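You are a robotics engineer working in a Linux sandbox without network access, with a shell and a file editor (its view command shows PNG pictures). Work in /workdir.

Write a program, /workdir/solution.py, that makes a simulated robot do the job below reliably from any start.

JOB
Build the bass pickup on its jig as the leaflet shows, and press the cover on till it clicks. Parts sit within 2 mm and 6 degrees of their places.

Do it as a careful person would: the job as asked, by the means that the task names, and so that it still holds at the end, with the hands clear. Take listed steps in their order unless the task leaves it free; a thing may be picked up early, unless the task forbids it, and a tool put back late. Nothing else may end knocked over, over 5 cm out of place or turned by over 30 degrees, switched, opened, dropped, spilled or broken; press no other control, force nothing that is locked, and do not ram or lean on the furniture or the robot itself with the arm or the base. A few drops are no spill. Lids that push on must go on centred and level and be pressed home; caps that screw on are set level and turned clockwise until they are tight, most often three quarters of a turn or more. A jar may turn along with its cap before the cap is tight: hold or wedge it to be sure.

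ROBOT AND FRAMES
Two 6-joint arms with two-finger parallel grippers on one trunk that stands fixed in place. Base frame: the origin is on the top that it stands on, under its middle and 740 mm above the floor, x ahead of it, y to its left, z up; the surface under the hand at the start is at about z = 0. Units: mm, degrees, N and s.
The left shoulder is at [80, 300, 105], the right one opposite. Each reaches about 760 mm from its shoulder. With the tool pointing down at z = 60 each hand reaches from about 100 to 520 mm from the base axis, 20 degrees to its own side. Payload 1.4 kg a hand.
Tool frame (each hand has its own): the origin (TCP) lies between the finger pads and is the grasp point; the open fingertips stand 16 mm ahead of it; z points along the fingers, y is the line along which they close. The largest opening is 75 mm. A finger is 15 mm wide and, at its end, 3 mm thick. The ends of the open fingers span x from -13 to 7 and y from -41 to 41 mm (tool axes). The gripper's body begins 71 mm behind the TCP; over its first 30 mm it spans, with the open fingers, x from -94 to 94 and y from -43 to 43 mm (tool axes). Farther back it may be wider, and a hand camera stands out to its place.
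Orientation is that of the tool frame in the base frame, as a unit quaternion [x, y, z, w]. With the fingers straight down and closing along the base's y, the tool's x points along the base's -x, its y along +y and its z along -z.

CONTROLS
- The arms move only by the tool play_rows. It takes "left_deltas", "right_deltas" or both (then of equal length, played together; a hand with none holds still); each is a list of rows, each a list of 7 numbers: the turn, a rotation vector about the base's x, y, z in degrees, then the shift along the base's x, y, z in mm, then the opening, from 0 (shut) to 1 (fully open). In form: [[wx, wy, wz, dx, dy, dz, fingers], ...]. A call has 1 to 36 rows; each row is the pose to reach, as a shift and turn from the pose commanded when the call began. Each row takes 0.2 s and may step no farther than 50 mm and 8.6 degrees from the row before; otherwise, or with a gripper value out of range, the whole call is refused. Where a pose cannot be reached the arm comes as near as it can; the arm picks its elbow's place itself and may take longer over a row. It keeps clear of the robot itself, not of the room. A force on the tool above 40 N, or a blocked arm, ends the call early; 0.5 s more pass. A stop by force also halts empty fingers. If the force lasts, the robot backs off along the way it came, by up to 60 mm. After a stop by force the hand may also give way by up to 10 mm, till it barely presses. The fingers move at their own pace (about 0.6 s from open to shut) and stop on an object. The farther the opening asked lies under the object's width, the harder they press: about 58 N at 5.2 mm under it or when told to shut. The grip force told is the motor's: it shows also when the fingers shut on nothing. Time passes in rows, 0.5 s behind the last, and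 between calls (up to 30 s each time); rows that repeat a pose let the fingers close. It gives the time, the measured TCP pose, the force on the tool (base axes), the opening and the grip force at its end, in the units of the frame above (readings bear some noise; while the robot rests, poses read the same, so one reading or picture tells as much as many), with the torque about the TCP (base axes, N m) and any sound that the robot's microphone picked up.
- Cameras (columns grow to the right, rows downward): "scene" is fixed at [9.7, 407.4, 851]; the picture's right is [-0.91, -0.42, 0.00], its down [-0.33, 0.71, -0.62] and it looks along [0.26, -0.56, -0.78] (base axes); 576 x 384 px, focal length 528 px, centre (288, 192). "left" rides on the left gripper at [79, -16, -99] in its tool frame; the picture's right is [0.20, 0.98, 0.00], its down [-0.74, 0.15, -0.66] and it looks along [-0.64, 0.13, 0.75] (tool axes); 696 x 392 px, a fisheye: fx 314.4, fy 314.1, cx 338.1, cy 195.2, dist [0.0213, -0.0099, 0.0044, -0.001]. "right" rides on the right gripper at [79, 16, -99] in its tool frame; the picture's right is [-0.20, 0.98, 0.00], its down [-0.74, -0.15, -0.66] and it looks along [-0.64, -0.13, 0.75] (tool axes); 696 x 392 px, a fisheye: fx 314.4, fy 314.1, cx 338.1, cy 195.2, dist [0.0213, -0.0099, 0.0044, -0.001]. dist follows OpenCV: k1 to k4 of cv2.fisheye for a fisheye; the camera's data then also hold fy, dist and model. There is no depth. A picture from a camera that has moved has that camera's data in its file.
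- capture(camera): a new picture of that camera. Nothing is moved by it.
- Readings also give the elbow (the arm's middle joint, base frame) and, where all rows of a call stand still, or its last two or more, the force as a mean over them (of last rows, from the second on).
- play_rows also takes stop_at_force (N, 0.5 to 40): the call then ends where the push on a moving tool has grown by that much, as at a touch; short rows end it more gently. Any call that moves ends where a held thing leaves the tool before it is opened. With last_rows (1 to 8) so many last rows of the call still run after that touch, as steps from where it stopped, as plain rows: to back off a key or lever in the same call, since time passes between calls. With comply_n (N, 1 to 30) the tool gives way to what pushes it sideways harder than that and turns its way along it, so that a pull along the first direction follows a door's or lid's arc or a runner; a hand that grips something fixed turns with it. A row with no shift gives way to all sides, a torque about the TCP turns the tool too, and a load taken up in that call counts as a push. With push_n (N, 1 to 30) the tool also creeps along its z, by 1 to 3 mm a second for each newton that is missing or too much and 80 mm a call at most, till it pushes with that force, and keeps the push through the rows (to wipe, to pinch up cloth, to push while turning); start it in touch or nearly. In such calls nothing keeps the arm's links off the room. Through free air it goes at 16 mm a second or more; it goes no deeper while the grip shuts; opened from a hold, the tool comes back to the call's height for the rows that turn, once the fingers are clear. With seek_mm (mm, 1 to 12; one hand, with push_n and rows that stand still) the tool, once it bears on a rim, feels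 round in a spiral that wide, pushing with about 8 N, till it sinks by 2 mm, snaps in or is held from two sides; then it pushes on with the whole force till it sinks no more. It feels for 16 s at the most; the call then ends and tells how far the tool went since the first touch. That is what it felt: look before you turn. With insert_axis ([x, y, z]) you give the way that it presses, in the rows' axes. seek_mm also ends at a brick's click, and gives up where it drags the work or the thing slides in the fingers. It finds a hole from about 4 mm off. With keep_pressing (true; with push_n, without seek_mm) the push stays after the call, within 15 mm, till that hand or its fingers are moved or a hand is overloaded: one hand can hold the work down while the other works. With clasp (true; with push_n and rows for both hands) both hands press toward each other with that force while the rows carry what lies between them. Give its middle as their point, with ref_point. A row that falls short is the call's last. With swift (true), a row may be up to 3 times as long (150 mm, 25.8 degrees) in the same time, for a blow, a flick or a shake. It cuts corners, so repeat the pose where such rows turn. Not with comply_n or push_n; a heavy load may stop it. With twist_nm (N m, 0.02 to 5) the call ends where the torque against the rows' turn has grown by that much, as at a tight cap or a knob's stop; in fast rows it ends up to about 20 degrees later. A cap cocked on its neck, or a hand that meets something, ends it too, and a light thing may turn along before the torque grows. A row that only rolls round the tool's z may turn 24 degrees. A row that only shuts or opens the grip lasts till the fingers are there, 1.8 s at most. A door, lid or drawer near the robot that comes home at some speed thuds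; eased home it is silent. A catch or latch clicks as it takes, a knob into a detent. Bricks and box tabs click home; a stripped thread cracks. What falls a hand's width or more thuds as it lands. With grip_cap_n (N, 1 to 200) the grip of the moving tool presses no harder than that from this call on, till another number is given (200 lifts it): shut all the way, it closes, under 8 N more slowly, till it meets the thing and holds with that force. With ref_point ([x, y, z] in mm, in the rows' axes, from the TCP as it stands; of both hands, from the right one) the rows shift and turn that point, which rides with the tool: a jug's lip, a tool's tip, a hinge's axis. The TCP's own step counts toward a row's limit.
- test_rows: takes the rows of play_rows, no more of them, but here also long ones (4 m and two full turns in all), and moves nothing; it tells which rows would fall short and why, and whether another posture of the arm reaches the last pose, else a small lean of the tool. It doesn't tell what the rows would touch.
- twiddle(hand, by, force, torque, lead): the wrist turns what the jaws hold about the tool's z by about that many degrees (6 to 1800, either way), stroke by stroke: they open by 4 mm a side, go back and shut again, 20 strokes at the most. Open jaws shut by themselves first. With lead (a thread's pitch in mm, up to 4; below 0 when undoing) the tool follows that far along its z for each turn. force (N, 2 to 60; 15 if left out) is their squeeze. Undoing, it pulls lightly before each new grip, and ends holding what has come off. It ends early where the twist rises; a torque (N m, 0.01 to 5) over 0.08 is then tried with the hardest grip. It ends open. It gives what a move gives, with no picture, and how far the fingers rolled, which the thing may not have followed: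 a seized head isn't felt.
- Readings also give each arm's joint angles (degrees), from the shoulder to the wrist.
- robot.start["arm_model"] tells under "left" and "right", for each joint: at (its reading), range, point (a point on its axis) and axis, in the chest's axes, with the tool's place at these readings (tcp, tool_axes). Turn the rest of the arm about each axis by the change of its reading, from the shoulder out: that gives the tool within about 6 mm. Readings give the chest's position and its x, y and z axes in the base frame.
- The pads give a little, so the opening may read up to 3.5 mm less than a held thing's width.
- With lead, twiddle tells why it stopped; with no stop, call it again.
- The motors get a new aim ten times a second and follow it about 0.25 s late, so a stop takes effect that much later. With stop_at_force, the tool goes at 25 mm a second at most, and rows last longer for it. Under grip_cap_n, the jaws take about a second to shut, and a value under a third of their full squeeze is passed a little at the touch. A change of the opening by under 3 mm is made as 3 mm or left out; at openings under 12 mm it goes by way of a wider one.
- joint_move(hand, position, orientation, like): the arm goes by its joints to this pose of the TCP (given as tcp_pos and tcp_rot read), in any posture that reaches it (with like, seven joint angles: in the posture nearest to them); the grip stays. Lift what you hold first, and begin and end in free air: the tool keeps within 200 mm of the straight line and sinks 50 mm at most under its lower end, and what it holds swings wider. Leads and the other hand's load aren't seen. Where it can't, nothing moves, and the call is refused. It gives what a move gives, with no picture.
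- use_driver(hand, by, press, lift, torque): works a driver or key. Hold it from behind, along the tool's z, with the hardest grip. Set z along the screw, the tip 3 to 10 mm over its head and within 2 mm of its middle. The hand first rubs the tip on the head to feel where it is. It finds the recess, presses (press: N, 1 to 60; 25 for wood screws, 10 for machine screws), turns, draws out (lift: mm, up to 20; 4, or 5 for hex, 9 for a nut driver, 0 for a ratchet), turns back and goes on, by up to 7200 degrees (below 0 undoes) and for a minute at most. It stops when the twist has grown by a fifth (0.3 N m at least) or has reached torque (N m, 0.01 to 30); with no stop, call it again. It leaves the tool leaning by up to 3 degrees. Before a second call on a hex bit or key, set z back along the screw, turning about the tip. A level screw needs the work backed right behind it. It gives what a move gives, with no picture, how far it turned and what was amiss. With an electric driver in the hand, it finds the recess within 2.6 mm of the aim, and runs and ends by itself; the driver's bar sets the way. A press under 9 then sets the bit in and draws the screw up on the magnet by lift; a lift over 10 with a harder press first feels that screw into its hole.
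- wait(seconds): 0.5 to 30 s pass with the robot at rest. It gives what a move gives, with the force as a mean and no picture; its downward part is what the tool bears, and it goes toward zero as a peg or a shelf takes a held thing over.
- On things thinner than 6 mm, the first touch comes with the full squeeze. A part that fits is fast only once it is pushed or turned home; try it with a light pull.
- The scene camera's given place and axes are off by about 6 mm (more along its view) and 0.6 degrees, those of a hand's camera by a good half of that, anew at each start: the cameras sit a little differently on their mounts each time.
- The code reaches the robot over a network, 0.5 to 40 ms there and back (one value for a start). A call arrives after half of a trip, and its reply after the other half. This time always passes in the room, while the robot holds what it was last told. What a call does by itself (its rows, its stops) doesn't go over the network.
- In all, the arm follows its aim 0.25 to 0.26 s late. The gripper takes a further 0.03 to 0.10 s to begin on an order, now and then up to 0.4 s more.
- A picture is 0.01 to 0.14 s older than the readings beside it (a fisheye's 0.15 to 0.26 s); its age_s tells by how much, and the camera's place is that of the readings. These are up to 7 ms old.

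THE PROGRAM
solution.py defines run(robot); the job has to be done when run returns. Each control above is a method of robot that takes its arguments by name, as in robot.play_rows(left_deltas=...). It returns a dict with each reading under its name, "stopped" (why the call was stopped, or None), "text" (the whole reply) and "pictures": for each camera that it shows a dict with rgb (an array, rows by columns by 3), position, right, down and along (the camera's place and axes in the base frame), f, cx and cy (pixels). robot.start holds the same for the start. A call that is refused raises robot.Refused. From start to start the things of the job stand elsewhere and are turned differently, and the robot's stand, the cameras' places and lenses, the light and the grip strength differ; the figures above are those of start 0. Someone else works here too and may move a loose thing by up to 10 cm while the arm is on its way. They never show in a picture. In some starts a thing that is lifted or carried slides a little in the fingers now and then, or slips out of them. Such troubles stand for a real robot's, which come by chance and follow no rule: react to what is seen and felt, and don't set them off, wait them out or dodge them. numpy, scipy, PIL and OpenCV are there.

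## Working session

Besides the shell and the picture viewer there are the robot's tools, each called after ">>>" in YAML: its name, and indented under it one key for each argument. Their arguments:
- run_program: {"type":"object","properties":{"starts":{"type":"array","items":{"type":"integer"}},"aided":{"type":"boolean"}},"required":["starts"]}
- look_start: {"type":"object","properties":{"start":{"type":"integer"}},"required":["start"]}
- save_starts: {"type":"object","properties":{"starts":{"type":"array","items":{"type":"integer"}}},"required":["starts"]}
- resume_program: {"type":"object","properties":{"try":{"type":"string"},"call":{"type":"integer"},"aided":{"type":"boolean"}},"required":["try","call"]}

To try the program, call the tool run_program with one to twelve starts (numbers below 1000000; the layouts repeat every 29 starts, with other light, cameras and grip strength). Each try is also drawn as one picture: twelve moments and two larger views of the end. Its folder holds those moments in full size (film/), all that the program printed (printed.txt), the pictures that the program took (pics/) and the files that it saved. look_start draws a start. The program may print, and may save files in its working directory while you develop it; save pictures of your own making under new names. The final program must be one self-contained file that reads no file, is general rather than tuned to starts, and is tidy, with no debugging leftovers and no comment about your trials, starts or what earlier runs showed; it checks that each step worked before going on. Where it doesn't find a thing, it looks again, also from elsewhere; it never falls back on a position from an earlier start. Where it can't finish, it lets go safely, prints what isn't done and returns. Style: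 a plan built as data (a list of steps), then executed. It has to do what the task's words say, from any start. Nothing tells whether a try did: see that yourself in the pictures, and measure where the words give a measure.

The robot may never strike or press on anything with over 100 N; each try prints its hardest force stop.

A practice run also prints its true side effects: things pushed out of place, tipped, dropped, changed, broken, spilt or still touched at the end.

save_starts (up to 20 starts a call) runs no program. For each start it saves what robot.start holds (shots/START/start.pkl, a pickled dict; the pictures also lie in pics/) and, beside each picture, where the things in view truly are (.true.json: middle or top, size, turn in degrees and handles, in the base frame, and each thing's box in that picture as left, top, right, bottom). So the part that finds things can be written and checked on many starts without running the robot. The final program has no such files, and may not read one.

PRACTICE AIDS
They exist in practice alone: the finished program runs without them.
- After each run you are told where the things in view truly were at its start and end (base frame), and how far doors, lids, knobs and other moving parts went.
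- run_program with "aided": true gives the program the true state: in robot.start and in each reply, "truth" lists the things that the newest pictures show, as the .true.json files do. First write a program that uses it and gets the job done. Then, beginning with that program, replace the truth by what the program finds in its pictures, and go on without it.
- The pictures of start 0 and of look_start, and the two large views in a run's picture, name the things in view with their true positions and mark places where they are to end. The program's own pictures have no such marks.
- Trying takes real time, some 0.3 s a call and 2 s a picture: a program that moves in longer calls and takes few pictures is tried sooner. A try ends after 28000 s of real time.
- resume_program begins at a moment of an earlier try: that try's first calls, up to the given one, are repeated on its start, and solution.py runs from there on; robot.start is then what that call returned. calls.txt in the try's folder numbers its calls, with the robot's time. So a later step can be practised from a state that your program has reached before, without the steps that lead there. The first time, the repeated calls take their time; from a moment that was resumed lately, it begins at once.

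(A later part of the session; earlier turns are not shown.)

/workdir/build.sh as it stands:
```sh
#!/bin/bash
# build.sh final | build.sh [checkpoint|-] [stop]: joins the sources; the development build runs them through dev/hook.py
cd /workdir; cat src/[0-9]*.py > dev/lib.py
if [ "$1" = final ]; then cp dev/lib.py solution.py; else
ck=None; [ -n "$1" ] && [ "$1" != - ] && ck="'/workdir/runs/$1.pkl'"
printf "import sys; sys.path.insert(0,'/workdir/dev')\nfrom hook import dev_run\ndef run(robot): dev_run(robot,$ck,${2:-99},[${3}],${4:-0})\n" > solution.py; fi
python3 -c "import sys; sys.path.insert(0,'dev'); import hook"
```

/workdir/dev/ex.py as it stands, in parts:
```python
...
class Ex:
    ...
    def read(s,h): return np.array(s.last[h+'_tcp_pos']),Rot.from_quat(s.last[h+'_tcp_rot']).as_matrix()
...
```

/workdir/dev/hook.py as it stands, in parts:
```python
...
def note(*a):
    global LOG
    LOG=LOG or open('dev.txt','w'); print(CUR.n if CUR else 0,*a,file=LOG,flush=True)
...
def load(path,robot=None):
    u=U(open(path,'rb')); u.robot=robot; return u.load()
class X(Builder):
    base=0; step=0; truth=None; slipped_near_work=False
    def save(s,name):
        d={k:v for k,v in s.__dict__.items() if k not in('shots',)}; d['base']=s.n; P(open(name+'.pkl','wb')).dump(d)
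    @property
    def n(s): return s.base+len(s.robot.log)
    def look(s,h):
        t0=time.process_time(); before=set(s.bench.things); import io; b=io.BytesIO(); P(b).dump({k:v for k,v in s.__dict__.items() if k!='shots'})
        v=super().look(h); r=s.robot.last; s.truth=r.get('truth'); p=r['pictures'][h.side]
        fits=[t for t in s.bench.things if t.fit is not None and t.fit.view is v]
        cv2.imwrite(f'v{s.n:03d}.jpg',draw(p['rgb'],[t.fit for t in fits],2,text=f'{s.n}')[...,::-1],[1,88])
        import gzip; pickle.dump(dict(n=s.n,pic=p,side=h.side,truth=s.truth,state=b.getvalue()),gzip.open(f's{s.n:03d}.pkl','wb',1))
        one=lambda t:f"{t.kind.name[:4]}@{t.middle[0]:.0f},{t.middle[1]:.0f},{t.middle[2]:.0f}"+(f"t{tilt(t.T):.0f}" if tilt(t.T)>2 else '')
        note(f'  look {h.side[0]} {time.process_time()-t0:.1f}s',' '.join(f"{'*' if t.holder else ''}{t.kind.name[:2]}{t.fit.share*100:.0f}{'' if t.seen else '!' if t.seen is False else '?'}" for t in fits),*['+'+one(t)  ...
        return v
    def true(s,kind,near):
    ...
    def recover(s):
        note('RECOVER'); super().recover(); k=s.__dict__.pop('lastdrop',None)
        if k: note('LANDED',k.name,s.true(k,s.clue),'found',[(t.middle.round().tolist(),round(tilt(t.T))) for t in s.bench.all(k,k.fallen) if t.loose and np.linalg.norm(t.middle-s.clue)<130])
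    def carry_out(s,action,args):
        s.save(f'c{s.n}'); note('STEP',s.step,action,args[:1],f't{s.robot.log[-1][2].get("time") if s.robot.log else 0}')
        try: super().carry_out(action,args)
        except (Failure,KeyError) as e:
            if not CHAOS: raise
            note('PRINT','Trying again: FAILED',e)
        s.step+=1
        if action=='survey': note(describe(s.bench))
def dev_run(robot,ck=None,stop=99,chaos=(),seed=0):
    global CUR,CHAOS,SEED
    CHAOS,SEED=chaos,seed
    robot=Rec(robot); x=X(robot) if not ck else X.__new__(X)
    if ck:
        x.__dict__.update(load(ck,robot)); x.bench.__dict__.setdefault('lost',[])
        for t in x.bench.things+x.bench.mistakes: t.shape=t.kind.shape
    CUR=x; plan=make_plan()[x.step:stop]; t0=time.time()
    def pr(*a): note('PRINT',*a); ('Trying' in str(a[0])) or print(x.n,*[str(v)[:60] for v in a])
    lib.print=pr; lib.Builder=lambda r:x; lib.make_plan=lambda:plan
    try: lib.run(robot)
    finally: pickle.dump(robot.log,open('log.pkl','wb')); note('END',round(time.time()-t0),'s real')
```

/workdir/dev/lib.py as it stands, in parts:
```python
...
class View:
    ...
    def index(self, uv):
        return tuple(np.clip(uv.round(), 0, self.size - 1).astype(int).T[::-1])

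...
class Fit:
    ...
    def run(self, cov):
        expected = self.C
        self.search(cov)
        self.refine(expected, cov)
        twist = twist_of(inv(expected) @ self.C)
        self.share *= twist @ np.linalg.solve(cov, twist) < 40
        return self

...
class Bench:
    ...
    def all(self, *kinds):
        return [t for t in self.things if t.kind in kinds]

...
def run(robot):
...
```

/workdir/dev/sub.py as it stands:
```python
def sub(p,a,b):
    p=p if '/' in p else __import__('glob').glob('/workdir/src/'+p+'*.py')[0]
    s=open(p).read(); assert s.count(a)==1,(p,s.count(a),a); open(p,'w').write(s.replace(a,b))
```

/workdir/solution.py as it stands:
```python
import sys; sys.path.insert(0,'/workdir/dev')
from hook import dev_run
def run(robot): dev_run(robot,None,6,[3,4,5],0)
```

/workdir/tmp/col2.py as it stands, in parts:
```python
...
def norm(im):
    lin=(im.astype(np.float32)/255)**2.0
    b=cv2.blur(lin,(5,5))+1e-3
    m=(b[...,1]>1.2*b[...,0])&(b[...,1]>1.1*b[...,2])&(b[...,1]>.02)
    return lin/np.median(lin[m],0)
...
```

>>> run_program:
  starts: [3,9,12,24,27,28]
  aided: true

```text
start 3: the program ran to its end; ended at 361 s after 278 calls; force stops 0; side effects: none; picture: runs/022_start3/film.png
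truly, at the start (base frame, mm): brass base plate middle [215.0, 24.0, 9.0], turned 99.0 degrees; alnico bar middle [358.0, 235.0, 18.0], turned -90.0 degrees; wound coil middle [164.0, -171.0, 6.0], turned 55.0 degrees; wound coil middle [382.0, -147.0, 6.0], turned 113.0 degrees; pole piece middle [428.0, -49.0, 11.0], turned -61.0 degrees; pole piece middle [469.0, -196.0, 11.0], turned -49.0 degrees; pole piece middle [230.0, 141.0, 11.0], turned 121.0 degrees; pole piece middle [360.0, 155.0, 11.0], turned 42.0 degrees; pole piece middle [514.0, -95.0, 11.0], turned 54.0 degrees; pole piece middle [401.0, 22.0, 11.0], turned -26.0 degrees; pole piece middle [107.0, -17.0, 11.0], turned 74.0 degrees; pole piece middle [440.0, -109.0, 11.0], turned -63.0 degrees; pickup cover middle [459.0, 111.0, 11.0], turned 70.0 degrees; knurled post nut middle [398.0, -285.0, 5.0], turned 90.0 degrees; knurled post nut middle [458.0, -285.0, 5.0], turned 90.0 degrees; bridge bar middle [438.0, -345.0, 5.0], turned -90.0 degrees
truly, at the end (base frame, mm): brass base plate middle [328.0, 50.0, 29.0], turned 90.0 degrees; alnico bar middle [329.0, 50.0, 26.0], turned -90.0 degrees; wound coil middle [343.0, 50.0, 35.0], turned 90.0 degrees; wound coil middle [314.0, 50.0, 35.0], turned -90.0 degrees; pole piece middle [428.0, -49.0, 11.0], turned -61.0 degrees; pole piece middle [469.0, -196.0, 11.0], turned -49.0 degrees; pole piece middle [230.0, 141.0, 11.0], turned 121.0 degrees; pole piece middle [360.0, 155.0, 11.0], turned 42.0 degrees; pole piece middle [401.0, 22.0, 11.0], turned -26.0 degrees; pole piece middle [107.0, -17.0, 11.0], turned 74.0 degrees; pole piece middle [440.0, -109.0, 11.0], turned -63.0 degrees; pickup cover middle [459.0, 111.0, 11.0], turned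 70.0 degrees; pickup leaflet middle [642.0, 65.0, 133.0], turned -91.0 degrees; brass saddle middle [318.0, -285.0, 8.0], turned -79.0 degrees; knurled post nut middle [398.0, -285.0, 5.0], turned 90.0 degrees; brass saddle middle [258.0, -285.0, 8.0], turned -99.0 degrees
278 The pickup is built and its cover has clicked.

start 9: the program ran to its end; ended at 459 s after 396 calls; force stops 0; side effects: none; picture: runs/022_start9/film.png
truly, at the start (base frame, mm): brass base plate middle [408.0, 40.0, 21.0], turned 148.0 degrees; alnico bar middle [332.0, 249.0, 8.0], turned -84.0 degrees; wound coil middle [425.0, 26.0, 6.0], turned -35.0 degrees; wound coil middle [401.0, -94.0, 6.0], turned 172.0 degrees; pole piece middle [464.0, -246.0, 11.0], turned -170.0 degrees; pole piece middle [300.0, 56.0, 20.0], turned 79.0 degrees; pole piece middle [300.0, 111.0, 20.0], turned 11.0 degrees; pole piece middle [217.0, -119.0, 11.0], turned 178.0 degrees; pole piece middle [127.0, -186.0, 11.0], turned -152.0 degrees; pole piece middle [349.0, -168.0, 11.0], turned 44.0 degrees; pole piece middle [476.0, -135.0, 11.0], turned 180.0 degrees; pole piece middle [148.0, -2.0, 11.0], turned -105.0 degrees; pickup cover middle [458.0, 220.0, 11.0], turned 23.0 degrees; knurled post nut middle [398.0, -285.0, 5.0], turned 90.0 degrees; knurled post nut middle [458.0, -285.0, 5.0], turned 90.0 degrees; bridge bar middle [438.0, -345.0, 5.0], turned -90.0 degrees
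truly, at the end (base frame, mm): brass base plate middle [328.0, 50.0, 29.0], turned 90.0 degrees; alnico bar middle [328.0, 50.0, 26.0], turned 90.0 degrees; wound coil middle [343.0, 50.0, 35.0], turned -90.0 degrees; wound coil middle [313.0, 50.0, 35.0], turned -90.0 degrees; pole piece middle [464.0, -246.0, 11.0], turned -170.0 degrees; pole piece middle [215.0, 46.0, 11.0], turned 62.0 degrees; pole piece middle [247.0, 68.0, 11.0], turned 3.0 degrees; pole piece middle [217.0, -119.0, 11.0], turned 178.0 degrees; pole piece middle [127.0, -186.0, 11.0], turned -152.0 degrees; pole piece middle [349.0, -168.0, 11.0], turned 44.0 degrees; pole piece middle [148.0, -2.0, 11.0], turned -105.0 degrees; pickup cover middle [458.0, 220.0, 11.0], turned 23.0 degrees; pickup leaflet middle [642.0, 50.0, 133.0], turned -90.0 degrees; brass saddle middle [318.0, -285.0, 8.0], turned -79.0 degrees; knurled post nut middle [398.0, -285.0, 5.0], turned 90.0 degrees; brass saddle middle [258.0, -285.0, 8.0], turned -99.0 degrees
396 The pickup is built and its cover has clicked.

start 12: the program crashed; ended at 149 s after 126 calls; force stops 0; side effects: none; picture: runs/022_start12/film.png
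truly, at the start (base frame, mm): brass base plate middle [249.0, 471.0, 21.0], turned -111.0 degrees; alnico bar middle [358.0, 485.0, 18.0], turned -90.0 degrees; wound coil middle [468.0, 226.0, 6.0], turned -9.0 degrees; wound coil middle [422.0, 328.0, 6.0], turned 114.0 degrees; pole piece middle [214.0, 368.0, 11.0], turned 118.0 degrees; pole piece middle [234.0, 239.0, 11.0], turned -2.0 degrees; pole piece middle [334.0, 406.0, 11.0], turned -11.0 degrees; pole piece middle [427.0, 406.0, 11.0], turned -95.0 degrees; pole piece middle [238.0, 274.0, 11.0], turned 174.0 degrees; pole piece middle [544.0, 67.0, 11.0], turned -88.0 degrees; pole piece middle [459.0, 169.0, 11.0], turned -78.0 degrees; pickup cover middle [441.0, 508.0, 11.0], turned -94.0 degrees; red bass body middle [383.0, -374.0, 32.0], turned -90.0 degrees; bridge bar middle [438.0, -95.0, 5.0], turned -90.0 degrees; pickup leaflet middle [642.0, 315.0, 133.0], turned -90.0 degrees; brass saddle middle [318.0, -95.0, 8.0], turned -94.0 degrees
truly, at the end (base frame, mm): brass base plate middle [328.0, 300.0, 29.0], turned 90.0 degrees; alnico bar middle [327.0, 327.0, 28.0], turned -88.0 degrees; wound coil middle [468.0, 226.0, 6.0], turned -9.0 degrees; wound coil middle [422.0, 328.0, 6.0], turned 114.0 degrees; pole piece middle [214.0, 368.0, 11.0], turned 118.0 degrees; pole piece middle [234.0, 239.0, 11.0], turned -2.0 degrees; pole piece middle [334.0, 406.0, 11.0], turned -11.0 degrees; pole piece middle [427.0, 406.0, 11.0], turned -95.0 degrees; pole piece middle [238.0, 274.0, 11.0], turned 174.0 degrees; pole piece middle [185.0, 223.0, 11.0], turned 127.0 degrees; pole piece middle [544.0, 67.0, 11.0], turned -88.0 degrees; pole piece middle [459.0, 169.0, 11.0], turned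 -78.0 degrees; pickup cover middle [441.0, 508.0, 11.0], turned -94.0 degrees; red bass body middle [383.0, -374.0, 32.0], turned -90.0 degrees; pickup leaflet middle [642.0, 315.0, 133.0], turned -90.0 degrees; brass saddle middle [258.0, -35.0, 8.0], turned -99.0 degrees
Traceback (most recent call last):
  File "solution.py", line 3, in run
    def run(robot): dev_run(robot,None,6,[3,4,5],0)
                    ~~~~~~~^^^^^^^^^^^^^^^^^^^^^^^^
  File "/workdir/dev/hook.py", line 91, in dev_run
    try: lib.run(robot)
         ~~~~~~~^^^^^^^
  File "/workdir/dev/lib.py", line 1874, in run
    builder.carry_out(action, arguments)
    ~~~~~~~~~~~~~~~~~^^^^^^^^^^^^^^^^^^^
  File "/workdir/dev/hook.py", line 75, in carry_out
    try: super().carry_out(action,args)
         ~~~~~~~~~~~~~~~~~^^^^^^^^^^^^^
  File "/workdir/dev/lib.py", line 1837, in carry_out
    if getattr(self, action)(*arguments):
       ~~~~~~~~~~~~~~~~~~~~~^^^^^^^^^^^^
  File "/workdir/dev/lib.py", line 1811, in fit
    self.set_aside(things)
    ~~~~~~~~~~~~~~^^^^^^^^
  File "/workdir/dev/lib.py", line 1705, in set_aside
    if not any(self.move(t, seat) for t in things for seat in self.planner.resting_places(t, t.middle)):
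           ~~~^^^^^^^^^^^^^^^^^^^^^^^^^^^^^^^^^^^^^^^^^^^^^^^^^^^^^^^^^^^^^^^^^^^^^^^^^^^^^^^^^^^^^^^^^
  File "/workdir/dev/lib.py", line 1705, in <genexpr>
    if not any(self.move(t, seat) for t in things for seat in self.planner.resting_places(t, t.middle)):
               ~~~~~~~~~^^^^^^^^^
  File "/workdir/dev/lib.py", line 1606, in move
    grasp = self.choose_grasp(thing, seat)
  File "/workdir/dev/lib.py", line 1594, in choose_grasp
    for grasp in itertools.islice(self.planner.grasps(thing, seat), 40):
                 ~~~~~~~~~~~~~~~~^^^^^^^^^^^^^^^^^^^^^^^^^^^^^^^^^^^^^^
  File "/workdir/dev/lib.py", line 1412, in grasps
    for cost, grip, square in self.grips(thing, hand, seat)]
                              ~~~~~~~~~~^^^^^^^^^^^^^^^^^^^
  File "/workdir/dev/lib.py", line 1376, in grips
    for yaw, pitch, x, tip in itertools.product((0, 180), (0, -20, 15), (0, -20, 20), (-depth, 0) * (lean < 40)):
                                                                                      ~~~~~~~~~~~~^~~~~~~~~~~~~
TypeError: can't multiply sequence by non-int of type 'numpy.bool'

start 24: the program crashed; ended at 248 s after 258 calls; force stops 0; side effects: none; picture: runs/022_start24/film.png
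truly, at the start (base frame, mm): brass base plate middle [274.0, 224.0, 12.0], turned 146.0 degrees; alnico bar middle [358.0, 135.0, 18.0], turned -90.0 degrees; wound coil middle [426.0, -215.0, 6.0], turned 178.0 degrees; wound coil middle [459.0, -10.0, 6.0], turned -126.0 degrees; pole piece middle [335.0, -162.0, 11.0], turned -179.0 degrees; pole piece middle [308.0, -347.0, 11.0], turned 104.0 degrees; pole piece middle [356.0, -95.0, 20.0], turned 61.0 degrees; pole piece middle [401.0, -131.0, 11.0], turned 64.0 degrees; pole piece middle [401.0, 38.0, 11.0], turned -146.0 degrees; pole piece middle [412.0, -283.0, 11.0], turned 9.0 degrees; pickup cover middle [163.0, 10.0, 11.0], turned -33.0 degrees; knurled post nut middle [398.0, -385.0, 5.0], turned 90.0 degrees; knurled post nut middle [458.0, -385.0, 5.0], turned 90.0 degrees; brass saddle middle [318.0, -385.0, 8.0], turned -79.0 degrees; bridge bar middle [438.0, -445.0, 5.0], turned -90.0 degrees; brass saddle middle [258.0, -385.0, 8.0], turned -99.0 degrees
truly, at the end (base frame, mm): brass base plate middle [328.0, -50.0, 29.0], turned 90.0 degrees; alnico bar middle [325.0, -29.0, 28.0], turned -102.0 degrees; wound coil middle [426.0, -215.0, 6.0], turned 178.0 degrees; wound coil middle [459.0, -10.0, 6.0], turned -126.0 degrees; pole piece middle [254.0, 0.0, 11.0], turned -101.0 degrees; pole piece middle [335.0, -162.0, 11.0], turned -179.0 degrees; pole piece middle [248.0, -65.0, 11.0], turned 77.0 degrees; pole piece middle [401.0, -131.0, 11.0], turned 64.0 degrees; pole piece middle [401.0, 38.0, 11.0], turned -146.0 degrees; pole piece middle [162.0, -99.0, 11.0], turned 18.0 degrees; pole piece middle [412.0, -283.0, 11.0], turned 9.0 degrees; pickup cover middle [163.0,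 10.0, 11.0], turned -33.0 degrees; pickup leaflet middle [635.0, -37.0, 133.0], turned -90.0 degrees; brass saddle middle [258.0, -385.0, 8.0], turned -99.0 degrees; knurled post nut middle [398.0, -385.0, 5.0], turned 90.0 degrees; knurled post nut middle [458.0, -385.0, 5.0], turned 90.0 degrees
Traceback (most recent call last):
  File "solution.py", line 3, in run
    def run(robot): dev_run(robot,None,6,[3,4,5],0)
                    ~~~~~~~^^^^^^^^^^^^^^^^^^^^^^^^
  File "/workdir/dev/hook.py", line 91, in dev_run
    try: lib.run(robot)
         ~~~~~~~^^^^^^^
  File "/workdir/dev/lib.py", line 1874, in run
    builder.carry_out(action, arguments)
    ~~~~~~~~~~~~~~~~~^^^^^^^^^^^^^^^^^^^
  File "/workdir/dev/hook.py", line 75, in carry_out
    try: super().carry_out(action,args)
         ~~~~~~~~~~~~~~~~~^^^^^^^^^^^^^
  File "/workdir/dev/lib.py", line 1837, in carry_out
    if getattr(self, action)(*arguments):
       ~~~~~~~~~~~~~~~~~~~~~^^^^^^^^^^^^
  File "/workdir/dev/lib.py", line 1811, in fit
    self.set_aside(things)
    ~~~~~~~~~~~~~~^^^^^^^^
  File "/workdir/dev/lib.py", line 1705, in set_aside
    if not any(self.move(t, seat) for t in things for seat in self.planner.resting_places(t, t.middle)):
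           ~~~^^^^^^^^^^^^^^^^^^^^^^^^^^^^^^^^^^^^^^^^^^^^^^^^^^^^^^^^^^^^^^^^^^^^^^^^^^^^^^^^^^^^^^^^^
  File "/workdir/dev/lib.py", line 1705, in <genexpr>
    if not any(self.move(t, seat) for t in things for seat in self.planner.resting_places(t, t.middle)):
               ~~~~~~~~~^^^^^^^^^
  File "/workdir/dev/lib.py", line 1606, in move
    grasp = self.choose_grasp(thing, seat)
  File "/workdir/dev/lib.py", line 1594, in choose_grasp
    for grasp in itertools.islice(self.planner.grasps(thing, seat), 40):
                 ~~~~~~~~~~~~~~~~^^^^^^^^^^^^^^^^^^^^^^^^^^^^^^^^^^^^^^
  File "/workdir/dev/lib.py", line 1412, in grasps
    for cost, grip, square in self.grips(thing, hand, seat)]
                              ~~~~~~~~~~^^^^^^^^^^^^^^^^^^^
  File "/workdir/dev/lib.py", line 1376, in grips
    for yaw, pitch, x, tip in itertools.product((0, 180), (0, -20, 15), (0, -20, 20), (-depth, 0) * (lean < 40)):
                                                                                      ~~~~~~~~~~~~^~~~~~~~~~~~~
TypeError: can't multiply sequence by non-int of type 'numpy.bool'

start 27: the program crashed; ended at 204 s after 150 calls; force stops 0; side effects: none; picture: runs/022_start27/film.png
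truly, at the start (base frame, mm): brass base plate middle [273.0, 91.0, 24.0], turned -21.0 degrees; alnico bar middle [358.0, 135.0, 18.0], turned -90.0 degrees; wound coil middle [142.0, -105.0, 6.0], turned 158.0 degrees; wound coil middle [469.0, -212.0, 6.0], turned -83.0 degrees; pole piece middle [310.0, -158.0, 11.0], turned 116.0 degrees; pole piece middle [232.0, -27.0, 11.0], turned -86.0 degrees; pole piece middle [354.0, -182.0, 11.0], turned -160.0 degrees; pole piece middle [291.0, -74.0, 20.0], turned -124.0 degrees; pole piece middle [447.0, 27.0, 11.0], turned 143.0 degrees; pole piece middle [155.0, -13.0, 11.0], turned 136.0 degrees; pole piece middle [213.0, -55.0, 11.0], turned 108.0 degrees; pole piece middle [402.0, -145.0, 11.0], turned -81.0 degrees; pickup cover middle [444.0, 232.0, 11.0], turned -149.0 degrees; knurled post nut middle [398.0, -385.0, 5.0], turned 90.0 degrees; knurled post nut middle [458.0, -385.0, 5.0], turned 90.0 degrees; brass saddle middle [318.0, -385.0, 8.0], turned -79.0 degrees
truly, at the end (base frame, mm): brass base plate middle [328.0, -50.0, 29.0], turned -90.0 degrees; alnico bar middle [304.0, 26.0, 18.0], turned -69.0 degrees; wound coil middle [142.0, -105.0, 6.0], turned 158.0 degrees; wound coil middle [469.0, -212.0, 6.0], turned -83.0 degrees; pole piece middle [310.0, -158.0, 11.0], turned 116.0 degrees; pole piece middle [232.0, -27.0, 11.0], turned -86.0 degrees; pole piece middle [354.0, -182.0, 11.0], turned -160.0 degrees; pole piece middle [252.0, -67.0, 11.0], turned -128.0 degrees; pole piece middle [447.0, 27.0, 11.0], turned 143.0 degrees; pole piece middle [155.0, -13.0, 11.0], turned 136.0 degrees; pole piece middle [213.0, -55.0, 11.0], turned 108.0 degrees; pole piece middle [402.0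, -145.0, 11.0], turned -81.0 degrees; pickup cover middle [444.0, 232.0, 11.0], turned -149.0 degrees; brass saddle middle [258.0, -445.0, 8.0], turned -84.0 degrees; brass saddle middle [258.0, -385.0, 8.0], turned -99.0 degrees; brass saddle middle [318.0, -445.0, 8.0], turned -94.0 degrees
Traceback (most recent call last):
  File "solution.py", line 3, in run
    def run(robot): dev_run(robot,None,6,[3,4,5],0)
                    ~~~~~~~^^^^^^^^^^^^^^^^^^^^^^^^
  File "/workdir/dev/hook.py", line 91, in dev_run
    try: lib.run(robot)
         ~~~~~~~^^^^^^^
  File "/workdir/dev/lib.py", line 1874, in run
    builder.carry_out(action, arguments)
    ~~~~~~~~~~~~~~~~~^^^^^^^^^^^^^^^^^^^
  File "/workdir/dev/hook.py", line 75, in carry_out
    try: super().carry_out(action,args)
         ~~~~~~~~~~~~~~~~~^^^^^^^^^^^^^
  File "/workdir/dev/lib.py", line 1837, in carry_out
    if getattr(self, action)(*arguments):
       ~~~~~~~~~~~~~~~~~~~~~^^^^^^^^^^^^
  File "/workdir/dev/lib.py", line 1811, in fit
    self.set_aside(things)
    ~~~~~~~~~~~~~~^^^^^^^^
  File "/workdir/dev/lib.py", line 1705, in set_aside
    if not any(self.move(t, seat) for t in things for seat in self.planner.resting_places(t, t.middle)):
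           ~~~^^^^^^^^^^^^^^^^^^^^^^^^^^^^^^^^^^^^^^^^^^^^^^^^^^^^^^^^^^^^^^^^^^^^^^^^^^^^^^^^^^^^^^^^^
  File "/workdir/dev/lib.py", line 1705, in <genexpr>
    if not any(self.move(t, seat) for t in things for seat in self.planner.resting_places(t, t.middle)):
               ~~~~~~~~~^^^^^^^^^
  File "/workdir/dev/lib.py", line 1606, in move
    grasp = self.choose_grasp(thing, seat)
  File "/workdir/dev/lib.py", line 1594, in choose_grasp
    for grasp in itertools.islice(self.planner.grasps(thing, seat), 40):
                 ~~~~~~~~~~~~~~~~^^^^^^^^^^^^^^^^^^^^^^^^^^^^^^^^^^^^^^
  File "/workdir/dev/lib.py", line 1412, in grasps
    for cost, grip, square in self.grips(thing, hand, seat)]
                              ~~~~~~~~~~^^^^^^^^^^^^^^^^^^^
  File "/workdir/dev/lib.py", line 1376, in grips
    for yaw, pitch, x, tip in itertools.product((0, 180), (0, -20, 15), (0, -20, 20), (-depth, 0) * (lean < 40)):
                                                                                      ~~~~~~~~~~~~^~~~~~~~~~~~~
TypeError: can't multiply sequence by non-int of type 'numpy.bool'

start 28: the program crashed; ended at 133 s after 112 calls; force stops 0; side effects: none; picture: runs/022_start28/film.png
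truly, at the start (base frame, mm): brass base plate middle [398.0, 49.0, 15.0], turned -176.0 degrees; alnico bar middle [358.0, 135.0, 18.0], turned -90.0 degrees; wound coil middle [189.0, -129.0, 6.0], turned -34.0 degrees; wound coil middle [198.0, -32.0, 6.0], turned 3.0 degrees; pole piece middle [504.0, -140.0, 11.0], turned -86.0 degrees; pole piece middle [410.0, -149.0, 11.0], turned 25.0 degrees; pole piece middle [443.0, -54.0, 11.0], turned -26.0 degrees; pole piece middle [227.0, -72.0, 11.0], turned 100.0 degrees; pole piece middle [474.0, -197.0, 11.0], turned 97.0 degrees; pole piece middle [400.0, -225.0, 11.0], turned -32.0 degrees; pole piece middle [361.0, -166.0, 11.0], turned -57.0 degrees; pole piece middle [119.0, -139.0, 11.0], turned -56.0 degrees; pickup cover middle [128.0, 83.0, 11.0], turned -98.0 degrees; knurled post nut middle [398.0, -385.0, 5.0], turned 90.0 degrees; knurled post nut middle [458.0, -385.0, 5.0], turned 90.0 degrees; brass saddle middle [318.0, -385.0, 8.0], turned -79.0 degrees
truly, at the end (base frame, mm): brass base plate middle [328.0, -50.0, 29.0], turned 90.0 degrees; alnico bar middle [381.0, 106.0, 6.0], turned -96.0 degrees; wound coil middle [189.0, -129.0, 6.0], turned -34.0 degrees; wound coil middle [198.0, -32.0, 6.0], turned 3.0 degrees; pole piece middle [504.0, -140.0, 11.0], turned -86.0 degrees; pole piece middle [410.0, -149.0, 11.0], turned 25.0 degrees; pole piece middle [443.0, -54.0, 11.0], turned -26.0 degrees; pole piece middle [227.0, -72.0, 11.0], turned 100.0 degrees; pole piece middle [474.0, -197.0, 11.0], turned 97.0 degrees; pole piece middle [400.0, -225.0, 11.0], turned -32.0 degrees; pole piece middle [361.0, -166.0, 11.0], turned -57.0 degrees; pole piece middle [119.0, -139.0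, 11.0], turned -56.0 degrees; pickup cover middle [128.0, 83.0, 11.0], turned -98.0 degrees; brass saddle middle [258.0, -445.0, 8.0], turned -84.0 degrees; brass saddle middle [258.0, -385.0, 8.0], turned -99.0 degrees; brass saddle middle [318.0, -445.0, 8.0], turned -94.0 degrees
Traceback (most recent call last):
  File "solution.py", line 3, in run
    def run(robot): dev_run(robot,None,6,[3,4,5],0)
                    ~~~~~~~^^^^^^^^^^^^^^^^^^^^^^^^
  File "/workdir/dev/hook.py", line 91, in dev_run
    try: lib.run(robot)
         ~~~~~~~^^^^^^^
  File "/workdir/dev/lib.py", line 1874, in run
    builder.carry_out(action, arguments)
    ~~~~~~~~~~~~~~~~~^^^^^^^^^^^^^^^^^^^
  File "/workdir/dev/hook.py", line 75, in carry_out
    try: super().carry_out(action,args)
         ~~~~~~~~~~~~~~~~~^^^^^^^^^^^^^
  File "/workdir/dev/lib.py", line 1837, in carry_out
    if getattr(self, action)(*arguments):
       ~~~~~~~~~~~~~~~~~~~~~^^^^^^^^^^^^
  File "/workdir/dev/lib.py", line 1811, in fit
    self.set_aside(things)
    ~~~~~~~~~~~~~~^^^^^^^^
  File "/workdir/dev/lib.py", line 1705, in set_aside
    if not any(self.move(t, seat) for t in things for seat in self.planner.resting_places(t, t.middle)):
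           ~~~^^^^^^^^^^^^^^^^^^^^^^^^^^^^^^^^^^^^^^^^^^^^^^^^^^^^^^^^^^^^^^^^^^^^^^^^^^^^^^^^^^^^^^^^^
  File "/workdir/dev/lib.py", line 1705, in <genexpr>
    if not any(self.move(t, seat) for t in things for seat in self.planner.resting_places(t, t.middle)):
               ~~~~~~~~~^^^^^^^^^
  File "/workdir/dev/lib.py", line 1606, in move
    grasp = self.choose_grasp(thing, seat)
  File "/workdir/dev/lib.py", line 1594, in choose_grasp
    for grasp in itertools.islice(self.planner.grasps(thing, seat), 40):
                 ~~~~~~~~~~~~~~~~^^^^^^^^^^^^^^^^^^^^^^^^^^^^^^^^^^^^^^
  File "/workdir/dev/lib.py", line 1412, in grasps
    for cost, grip, square in self.grips(thing, hand, seat)]
                              ~~~~~~~~~~^^^^^^^^^^^^^^^^^^^
  File "/workdir/dev/lib.py", line 1376, in grips
    for yaw, pitch, x, tip in itertools.product((0, 180), (0, -20, 15), (0, -20, 20), (-depth, 0) * (lean < 40)):
                                                                                      ~~~~~~~~~~~~^~~~~~~~~~~~~
TypeError: can't multiply sequence by non-int of type 'numpy.bool'
```

```bash
cd /workdir; cat dev/sub.py; python3 - <<'E'
import sys; sys.path.insert(0,'dev')
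from sub import sub
sub('70','''                for yaw, pitch, x, tip in itertools.product((0, 180), (0, -20, 15), (0, -20, 20), (-depth, 0) * (lean < 40)):
''','''                tips = (-depth, 0) if lean < 40 else ()
                for yaw, pitch, x, tip in itertools.product((0, 180), (0, -20, 15), (0, -20, 20), tips):
''')
s=open('dev/hook.py').read()
s=s.replace("""    try: lib.run(robot)
""","""    try: lib.run(robot)
    except Exception as e: note('CRASH',traceback.format_exc().replace('\\n',' | ')); print('CRASH',repr(e)[:80])
""")
open('dev/hook.py','w').write(s)
E
python3 dev/rep.py 22; ls runs/022_start12/c*.pkl
```

```text
def sub(p,a,b):
    p=p if '/' in p else __import__('glob').glob('/workdir/src/'+p+'*.py')[0]
    s=open(p).read(); assert s.count(a)==1,(p,s.count(a),a); open(p,'w').write(s.replace(a,b))
022_start12  [30] [30] baL256t17 <50 left arm stopped held thing left tool; comma> baL246t17+ baL350 !117 {327,327,28,-88,4 f} 126c 131s
022_start24  [38] poL370~ poR355~ [188] baL231+ baL343 !248 {325,-29,28,-102,6 f} 258c 215s
022_start27  [38] poR319~ [70] baL289t21+ baL334 !126 {304,26,18,-69,155 f} 150c 170s
022_start28  [38] [38] baL418t6+ baL336 !93 {381,106,6,-96,159 f376,109,7,1} baL369 <103 bar isn't where it was.> 112c 121s
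022_start3  [38] [38] baL322+ baL312 !95 {330,176,7,-61,173 f336,176,9,1} baL304t6+ coR364 <145 coil isn't where it was.> coR169 !169 {219,-92,6,69,0 f} coR371+ coL428 !238 {220,-94,6,68,0 f228,-96,6,0} coR265+ DONE 278c 323s
022_start9  [38] poL305~ poL343~ [109] baL434+ baL271 !173 {331,251,8,-88,0 f326,248,7,1} baL271 <197 bar can't be set down as it is held.>~ baL298+ coL455 !283 {429,24,6,-39,0 f401,-96,6,0,427,23,6,0} coR398+ coR489 !345 {384,46,6,-87,0 f382,44,6,0} coR471+ DONE 396c 398s
runs/022_start12/c0.pkl
runs/022_start12/c30.pkl
runs/022_start12/c92.pkl
```

```bash
cd /workdir; python3 - <<'E'
s=open('dev/hook.py').read()
s=s.replace("""def dev_run(robot,ck=None,stop=99,chaos=(),seed=0):
    global CUR,CHAOS,SEED
""","""def find_ck(start):
    import glob
    for d in sorted(glob.glob('/workdir/runs/*/dev.txt'))[::-1]:
        for l in open(d):
            w=l.split()
            if w[1] in('STEP','RECOVER') and w[-1][0]=='t' and abs(float(w[-1][1:])-start['time'])<.06:
                p=d[:-7]+('c' if w[1]=='STEP' else 'r')+w[0]+'.pkl'
                if all(np.linalg.norm(h.read[:3,3]-start[h.side+'_tcp_pos'])<1.5 for h in load(p)['hands']): return p
def dev_run(robot,ck=None,stop=99,chaos=(),seed=0):
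    global CUR,CHAOS,SEED
    if robot.start['time']>0: ck=find_ck(robot.start); assert ck
""")
s=s.replace("""note('RECOVER'); super().recover()""","""s.save(f'r{s.n}'); note('RECOVER',f't{s.now}'); super().recover()""")
s=s.replace("""f't{s.robot.log[-1][2].get("time") if s.robot.log else 0}')""","""f't{s.now}')""")
s=s.replace("""    @property
    def n(s)""","""    @property
    def now(s): return next((r['time'] for _,_,r in s.robot.log[::-1] if 'time' in r),s.robot.start['time'])
    @property
    def n(s)""")
s=s.replace("""        try: super().carry_out(action,args)
""","""        try:
            if s.__dict__.pop('resume_recover',0):
                try: s.recover()
                except Mishap as m: note('PRINT','Trying again:',m)
            super().carry_out(action,args)
""")
s=s.replace("""x.bench.__dict__.setdefault('lost',[])""","""x.resume_recover='/r' in ck[14:]""")
open('dev/hook.py','w').write(s)
E
./build.sh - 6 3,4,5 0; for s in 12 24 27 28; do grep "STEP 3" runs/022_start$s/dev.txt; sed -n '1,3p' runs/022_start$s/calls.txt | cut -c1-100; done; grep -n "^92\b\|^93\b" runs/022_start12/calls.txt | cut -c1-100
```

```text
92 STEP 3 fit ('bar',) tNone
1 0.1 s capture
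2 3.5 s play_rows
3 3.5 s capture
227 STEP 3 fit ('bar',) tNone
1 0.1 s capture
2 3.2 s play_rows
3 3.3 s capture
105 STEP 3 fit ('bar',) tNone
1 0.0 s capture
2 3.3 s play_rows
3 3.4 s capture
73 STEP 3 fit ('bar',) tNone
1 0.1 s capture
2 3.2 s play_rows
3 3.2 s capture
92:92 114.3 s capture
93:93 114.8 s test_rows
```

```bash
cd /workdir; python3 - <<'E'
import re
s=open('dev/hook.py').read()
a=s.index('def find_ck'); b=s.index('def dev_run')
s=s[:a]+'''def find_ck(start):
    import glob
    for d in sorted(glob.glob('/workdir/runs/*/dev.txt'))[::-1][:60]:
        for p in sorted(glob.glob(d[:-7]+'[cr][0-9]*.pkl'),key=lambda p:'/r' in p[14:]):
            H=load(p)['hands']
            if 'left_tcp_pos' in start and 'time' in start:
                if all(np.linalg.norm(h.read[:3,3]-start[h.side+'_tcp_pos'])<.3 for h in H): return p
            elif any(h.mounts and h.side in start['pictures'] and np.linalg.norm((h.read@h.mounts[-1])[:3,3]-start['pictures'][h.side]['position'])<.2 for h in H): return p
'''+s[b:]
s=s.replace("if robot.start['time']>0: ck=find_ck(robot.start); assert ck","if not ck and robot.start.get('time',1)>0: ck=find_ck(robot.start); print(ck[14:])")
s=s.replace("s.robot.start['time'])","s.robot.start.get('time'))")
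open('dev/hook.py','w').write(s)
E
./build.sh - 6 3,4,5 0
```

```text
(no output)
```

>>> resume_program:
  try: "022_start12"
  call: 92
  aided: true

```text
start 12: the program crashed; ended at 114 s after 0 calls; force stops 0; side effects: none; picture: runs/023_start12/film.png
truly, at the start (base frame, mm): brass base plate middle [249.0, 471.0, 21.0], turned -111.0 degrees; alnico bar middle [358.0, 485.0, 18.0], turned -90.0 degrees; wound coil middle [468.0, 226.0, 6.0], turned -9.0 degrees; wound coil middle [422.0, 328.0, 6.0], turned 114.0 degrees; pole piece middle [214.0, 368.0, 11.0], turned 118.0 degrees; pole piece middle [234.0, 239.0, 11.0], turned -2.0 degrees; pole piece middle [334.0, 406.0, 11.0], turned -11.0 degrees; pole piece middle [427.0, 406.0, 11.0], turned -95.0 degrees; pole piece middle [238.0, 274.0, 11.0], turned 174.0 degrees; pole piece middle [544.0, 67.0, 11.0], turned -88.0 degrees; pole piece middle [459.0, 169.0, 11.0], turned -78.0 degrees; pickup cover middle [441.0, 508.0, 11.0], turned -94.0 degrees; red bass body middle [383.0, -374.0, 32.0], turned -90.0 degrees; bridge bar middle [438.0, -95.0, 5.0], turned -90.0 degrees; pickup leaflet middle [642.0, 315.0, 133.0], turned -90.0 degrees; brass saddle middle [318.0, -95.0, 8.0], turned -94.0 degrees
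truly, at the end (base frame, mm): brass base plate middle [328.0, 300.0, 29.0], turned 90.0 degrees; alnico bar middle [358.0, 485.0, 18.0], turned -90.0 degrees; wound coil middle [468.0, 226.0, 6.0], turned -9.0 degrees; wound coil middle [422.0, 328.0, 6.0], turned 114.0 degrees; pole piece middle [214.0, 368.0, 11.0], turned 118.0 degrees; pole piece middle [234.0, 239.0, 11.0], turned -2.0 degrees; pole piece middle [334.0, 406.0, 11.0], turned -11.0 degrees; pole piece middle [427.0, 406.0, 11.0], turned -95.0 degrees; pole piece middle [238.0, 274.0, 11.0], turned 174.0 degrees; pole piece middle [185.0, 223.0, 11.0], turned 127.0 degrees; pole piece middle [459.0, 169.0, 11.0], turned -78.0 degrees; pickup cover middle [441.0, 508.0, 11.0], turned -94.0 degrees; red bass body middle [383.0, -374.0, 32.0], turned -90.0 degrees; pickup leaflet middle [642.0, 315.0, 133.0], turned -90.0 degrees; brass saddle middle [258.0, -35.0, 8.0], turned -99.0 degrees; knurled post nut middle [458.0, -35.0, 5.0], turned 90.0 degrees
Traceback (most recent call last):
  File "solution.py", line 3, in run
    def run(robot): dev_run(robot,None,6,[3,4,5],0)
                    ~~~~~~~^^^^^^^^^^^^^^^^^^^^^^^^
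  File "/workdir/dev/hook.py", line 97, in dev_run
    if not ck and robot.start.get('time',1)>0: ck=find_ck(robot.start); print(ck[14:])
                                                                              ~~^^^^^
TypeError: 'NoneType' object is not subscriptable
```

```bash
cd /workdir; python3 - <<'E'
s=open('dev/hook.py').read()
a=s.index('def find_ck'); b=s.index('def dev_run')
s=s[:a]+'''def find_ck(start):
    import glob
    best=[]
    for d in sorted(glob.glob('/workdir/runs/*/dev.txt'))[::-1][:60]:
        for p in glob.glob(d[:-7]+'[cr][0-9]*.pkl'):
            H=load(p)['hands']; e=[np.linalg.norm((h.read@h.mounts[-1])[:3,3]-start['pictures'][h.side]['position']) for h in H if h.mounts and h.side in start.get('pictures',{})]
            if 'left_tcp_pos' in start: e.append(max(np.linalg.norm(h.read[:3,3]-start[h.side+'_tcp_pos']) for h in H))
            best.append((min(e+[99])+.01*('/r' in p[14:]),p))
        if best and min(best)[0]<.25: break
    note('RESUME',min(best),list(start),start.get('time'))
    return min(best)[1]
'''+s[b:]
open('dev/hook.py','w').write(s)
E
./build.sh - 6 3,4,5 0
```

```text
(no output)
```

>>> resume_program:
  try: "022_start12"
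  call: 92
  aided: true

```text
start 12: the program ran to its end; ended at 2629 s after 2129 calls; force stops 0; side effects: none; picture: runs/024_start12/film.png
truly, at the start (base frame, mm): brass base plate middle [249.0, 471.0, 21.0], turned -111.0 degrees; alnico bar middle [358.0, 485.0, 18.0], turned -90.0 degrees; wound coil middle [468.0, 226.0, 6.0], turned -9.0 degrees; wound coil middle [422.0, 328.0, 6.0], turned 114.0 degrees; pole piece middle [214.0, 368.0, 11.0], turned 118.0 degrees; pole piece middle [234.0, 239.0, 11.0], turned -2.0 degrees; pole piece middle [334.0, 406.0, 11.0], turned -11.0 degrees; pole piece middle [427.0, 406.0, 11.0], turned -95.0 degrees; pole piece middle [238.0, 274.0, 11.0], turned 174.0 degrees; pole piece middle [544.0, 67.0, 11.0], turned -88.0 degrees; pole piece middle [459.0, 169.0, 11.0], turned -78.0 degrees; pickup cover middle [441.0, 508.0, 11.0], turned -94.0 degrees; red bass body middle [383.0, -374.0, 32.0], turned -90.0 degrees; bridge bar middle [438.0, -95.0, 5.0], turned -90.0 degrees; pickup leaflet middle [642.0, 315.0, 133.0], turned -90.0 degrees; brass saddle middle [318.0, -95.0, 8.0], turned -94.0 degrees
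truly, at the end (base frame, mm): brass base plate middle [328.0, 300.0, 29.0], turned 90.0 degrees; alnico bar middle [328.0, 300.0, 26.0], turned 89.0 degrees; wound coil middle [343.0, 300.0, 35.0], turned -90.0 degrees; wound coil middle [188.0, 576.0, 6.0], turned -115.0 degrees; pole piece middle [214.0, 368.0, 11.0], turned 118.0 degrees; pole piece middle [234.0, 239.0, 11.0], turned -2.0 degrees; pole piece middle [334.0, 406.0, 11.0], turned -11.0 degrees; pole piece middle [427.0, 406.0, 11.0], turned -95.0 degrees; pole piece middle [216.0, 268.0, 5.0], turned 96.0 degrees; pole piece middle [185.0, 223.0, 11.0], turned 127.0 degrees; pole piece middle [544.0, 67.0, 11.0], turned -88.0 degrees; pole piece middle [459.0, 169.0, 11.0], turned -78.0 degrees; pickup cover middle [441.0, 508.0, 11.0], turned -94.0 degrees; red bass body middle [383.0, -374.0, 32.0], turned -90.0 degrees; pickup leaflet middle [642.0, 315.0, 133.0], turned -90.0 degrees; brass saddle middle [258.0, -35.0, 8.0], turned -99.0 degrees
022_start12/c92.pkl
2221 The pickup is built and its cover has clicked.
```

```bash
cd /workdir; python3 dev/rep.py 24; head -1 runs/024_start12/dev.txt | cut -c1-400; grep -v "look\|lower" runs/024_start12/dev.txt | cut -c1-170 | sed -n 2,60p
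```

```text
024_start12  baL350 !116 {325,329,29,-104,172 f} faL269t23 <129 fallen bar isn't where it was.> faL268t7~ baL299 <193 left arm stopped held thing left tool; comma> baL265+ coL365 !256 {318,300,41,88,32 f} coL417 <386 coil doesn't go in.>~ coL302 <560 coil doesn't go in.>~ coL301 <722 coil doesn't go in.>~ coL301 <879 coil doesn't go in.>~ coL301 <1074 coil doesn't go in.>~ coL301 <1236 coil doesn't go in.>~ coL301 <1409 coil doesn't go in.>~ coL301 <1571 coil doesn't go in.>~ coL301 <1754 coil doesn't go in.>~ coL300 <1919 coil doesn't go in.>~ coL300 <2102 coil doesn't go in.> <2102 FAILED it didn't work in several attempts> <2102 no hand gets at coil.> faL263~ coL189 !2179 {243,305,6,-82,0 f245,307,6,0} coL185+ DONE 2221c 5996s
0 RESUME (np.float64(0.09999999999999432), '/workdir/runs/022_start12/c92.pkl') ['stopped', 'text', 'time', 'left_tcp_pos', 'left_tcp_rot', 'left_ft_force', 'left_torque', 'left_grip_width', 'left_gripper_force', 'left_joint angles', 'left_elbow', 'right_tcp_pos', 'right_tcp_rot', 'right_ft_force', 'right_torque', 'right_grip_width', 'right_gripper_force', 'right_joint angles', 'right_elbow', 'che
92 STEP 3 fit ('bar',) t114.3
93   TEST 5 row 4, 5 (row 4: joint 6 at its end (1 is at the shoulder); short by 31.0 mm and 169.0 deg
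94   TEST 5 row 4, 5 (row 4: joint 6 at its end (1 is at the shoulder); short by 30.0 mm and 169.0 deg
95   TEST 5 row 4, 5 (row 4: joint 6 at its end (1 is at the shoulder); short by 31.0 mm and 170.0 deg
96   TEST 5 row 4, 5 (row 4: joint 6 at its end (1 is at the shoulder); short by 30.0 mm and 168.0 deg
97   TEST 5 row 4, 5 (row 4: joint 6 at its end (1 is at the shoulder); short by 31.0 mm and 168.0 deg
99 TAKE bar [354. 491.  19.] t1 left r350 grip [ 0. -2. 19.] [7. 0. 0.] 31.7
112   held w 18.5 [0.6 0.4 1.4 6.5 0.2 0. ]
113   TEST 5 row 4, 5 (row 4: joint 6 at its end (1 is at the shoulder); short by 25.0 mm and 141.0 deg
114 PUT bar on base plate
116 DROP bar 8 11
116 PRINT Trying again: dropped on purpose.
116 RECOVER t137.8
119 LANDED bar [([325.0, 329.0, 29.0], -104.0, 172)] found []
127 TAKE fallen bar [326. 334.  26.] t23 left r269 grip [-16.  -4.  20.] [15. 15.  2.] 26.6157272222207
129 PRINT Trying again: the fallen bar isn't where it was.
129 RECOVER t152.8
133   TEST 3 row 2, 3 (row 2: joint 6 at its end (1 is at the shoulder); short by 40.0 mm and 131.0 deg
134   TEST 3 row 2, 3 (row 2: joint 6 at its end (1 is at the shoulder); short by 38.0 mm and 131.0 deg
136 TAKE fallen bar [326. 333.  30.] t7 left r268 grip [-16.   0.  19.] [ 0. 15.  0.] 31.7
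152   held w 18.0 [-0.7  0.1  0.1  0.   0.3  0.6]
153 PUT fallen bar on [196. 568.]
178 TAKE bar [195. 567.   6.] t2 left r299 grip [ 0.  0. 18.] [0. 0. 0.] 31.7
191   held w 18.1 [ 0.2 -0.1 -0.1 -0.2  0.3 -0. ]
192 PUT bar on base plate
193   HEARD None STOP stopped in row 9 (left hand): the held thing left the tool; the commanded pose is now the measured one [np.float64(2.0), np.float64(0.4)]
193 PRINT Trying again: the left arm stopped (stopped in row 9 (left hand): the held thing left the tool; the commanded pose is now the measured one).
193 RECOVER t218.0
202 TAKE bar [222. 510.   7.] t3 left r265 grip [ 0.  0. 18.] [0. 0. 0.] 31.7
216   held w 18.3 [ 1.   0.2  1.3  0.2 -1.3 -0.2]
217 PUT bar on base plate
237   SEATED True 0.86 [-0.7  0.6  0.9  0.5  0.5  0.3] []
237 STEP 4 fit ('first coil',) t266.8
239 TAKE coil [423. 335.   6.] t0 left r365 grip [ 0.  0. 18.] [  0.   0. 180.] 32.0
253   held w 18.6 [ 0.1 -0.1  1.4 -0.1  0.4  0.3]
254 PUT coil on base plate
256 DROP coil 6 8
256 PRINT Trying again: dropped on purpose.
256 RECOVER t288.0
259 LANDED coil [([318.0, 300.0, 41.0], 88.0, 32)] found []
261 TAKE coil [472. 235.   6.] t0 left r417 grip [ 3. -0. 19.] [ 16.  -0. 179.] 32.0
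275   held w 18.5 [ 0.3 -0.1 -0.6  0.3 -0.  -0. ]
276 PUT coil on base plate
386 PRINT Trying again: the coil doesn't go in.
386 RECOVER t444.1
387 PUT coil on [196.  32.]
410 TAKE coil [197.  31.   7.] t1 left r302 grip [ 0.  0. 18.] [  0.   0. 180.] 32.0
424   held w 18.5 [-0.2 -0.   1.   0.2  0.4  0.1]
425 PUT coil on base plate
560 PRINT Trying again: the coil doesn't go in.
560 RECOVER t641.3
561 PUT coil on [196.  32.]
583 TAKE coil [196.  32.   6.] t0 left r301 grip [ 5. -0. 20.] [ 31.  -0. 177.] 32.0
595   held w 18.6 [ 0.  -0.   2.  -0.4 -0.1  0. ]
596 PUT coil on base plate
722 PRINT Trying again: the coil doesn't go in.
722 RECOVER t827.3
723 PUT coil on [196.  32.]
743 TAKE coil [197.  32.   6.] t0 left r301 grip [ 0.  0. 18.] [  0.   0. 180.] 32.0
```

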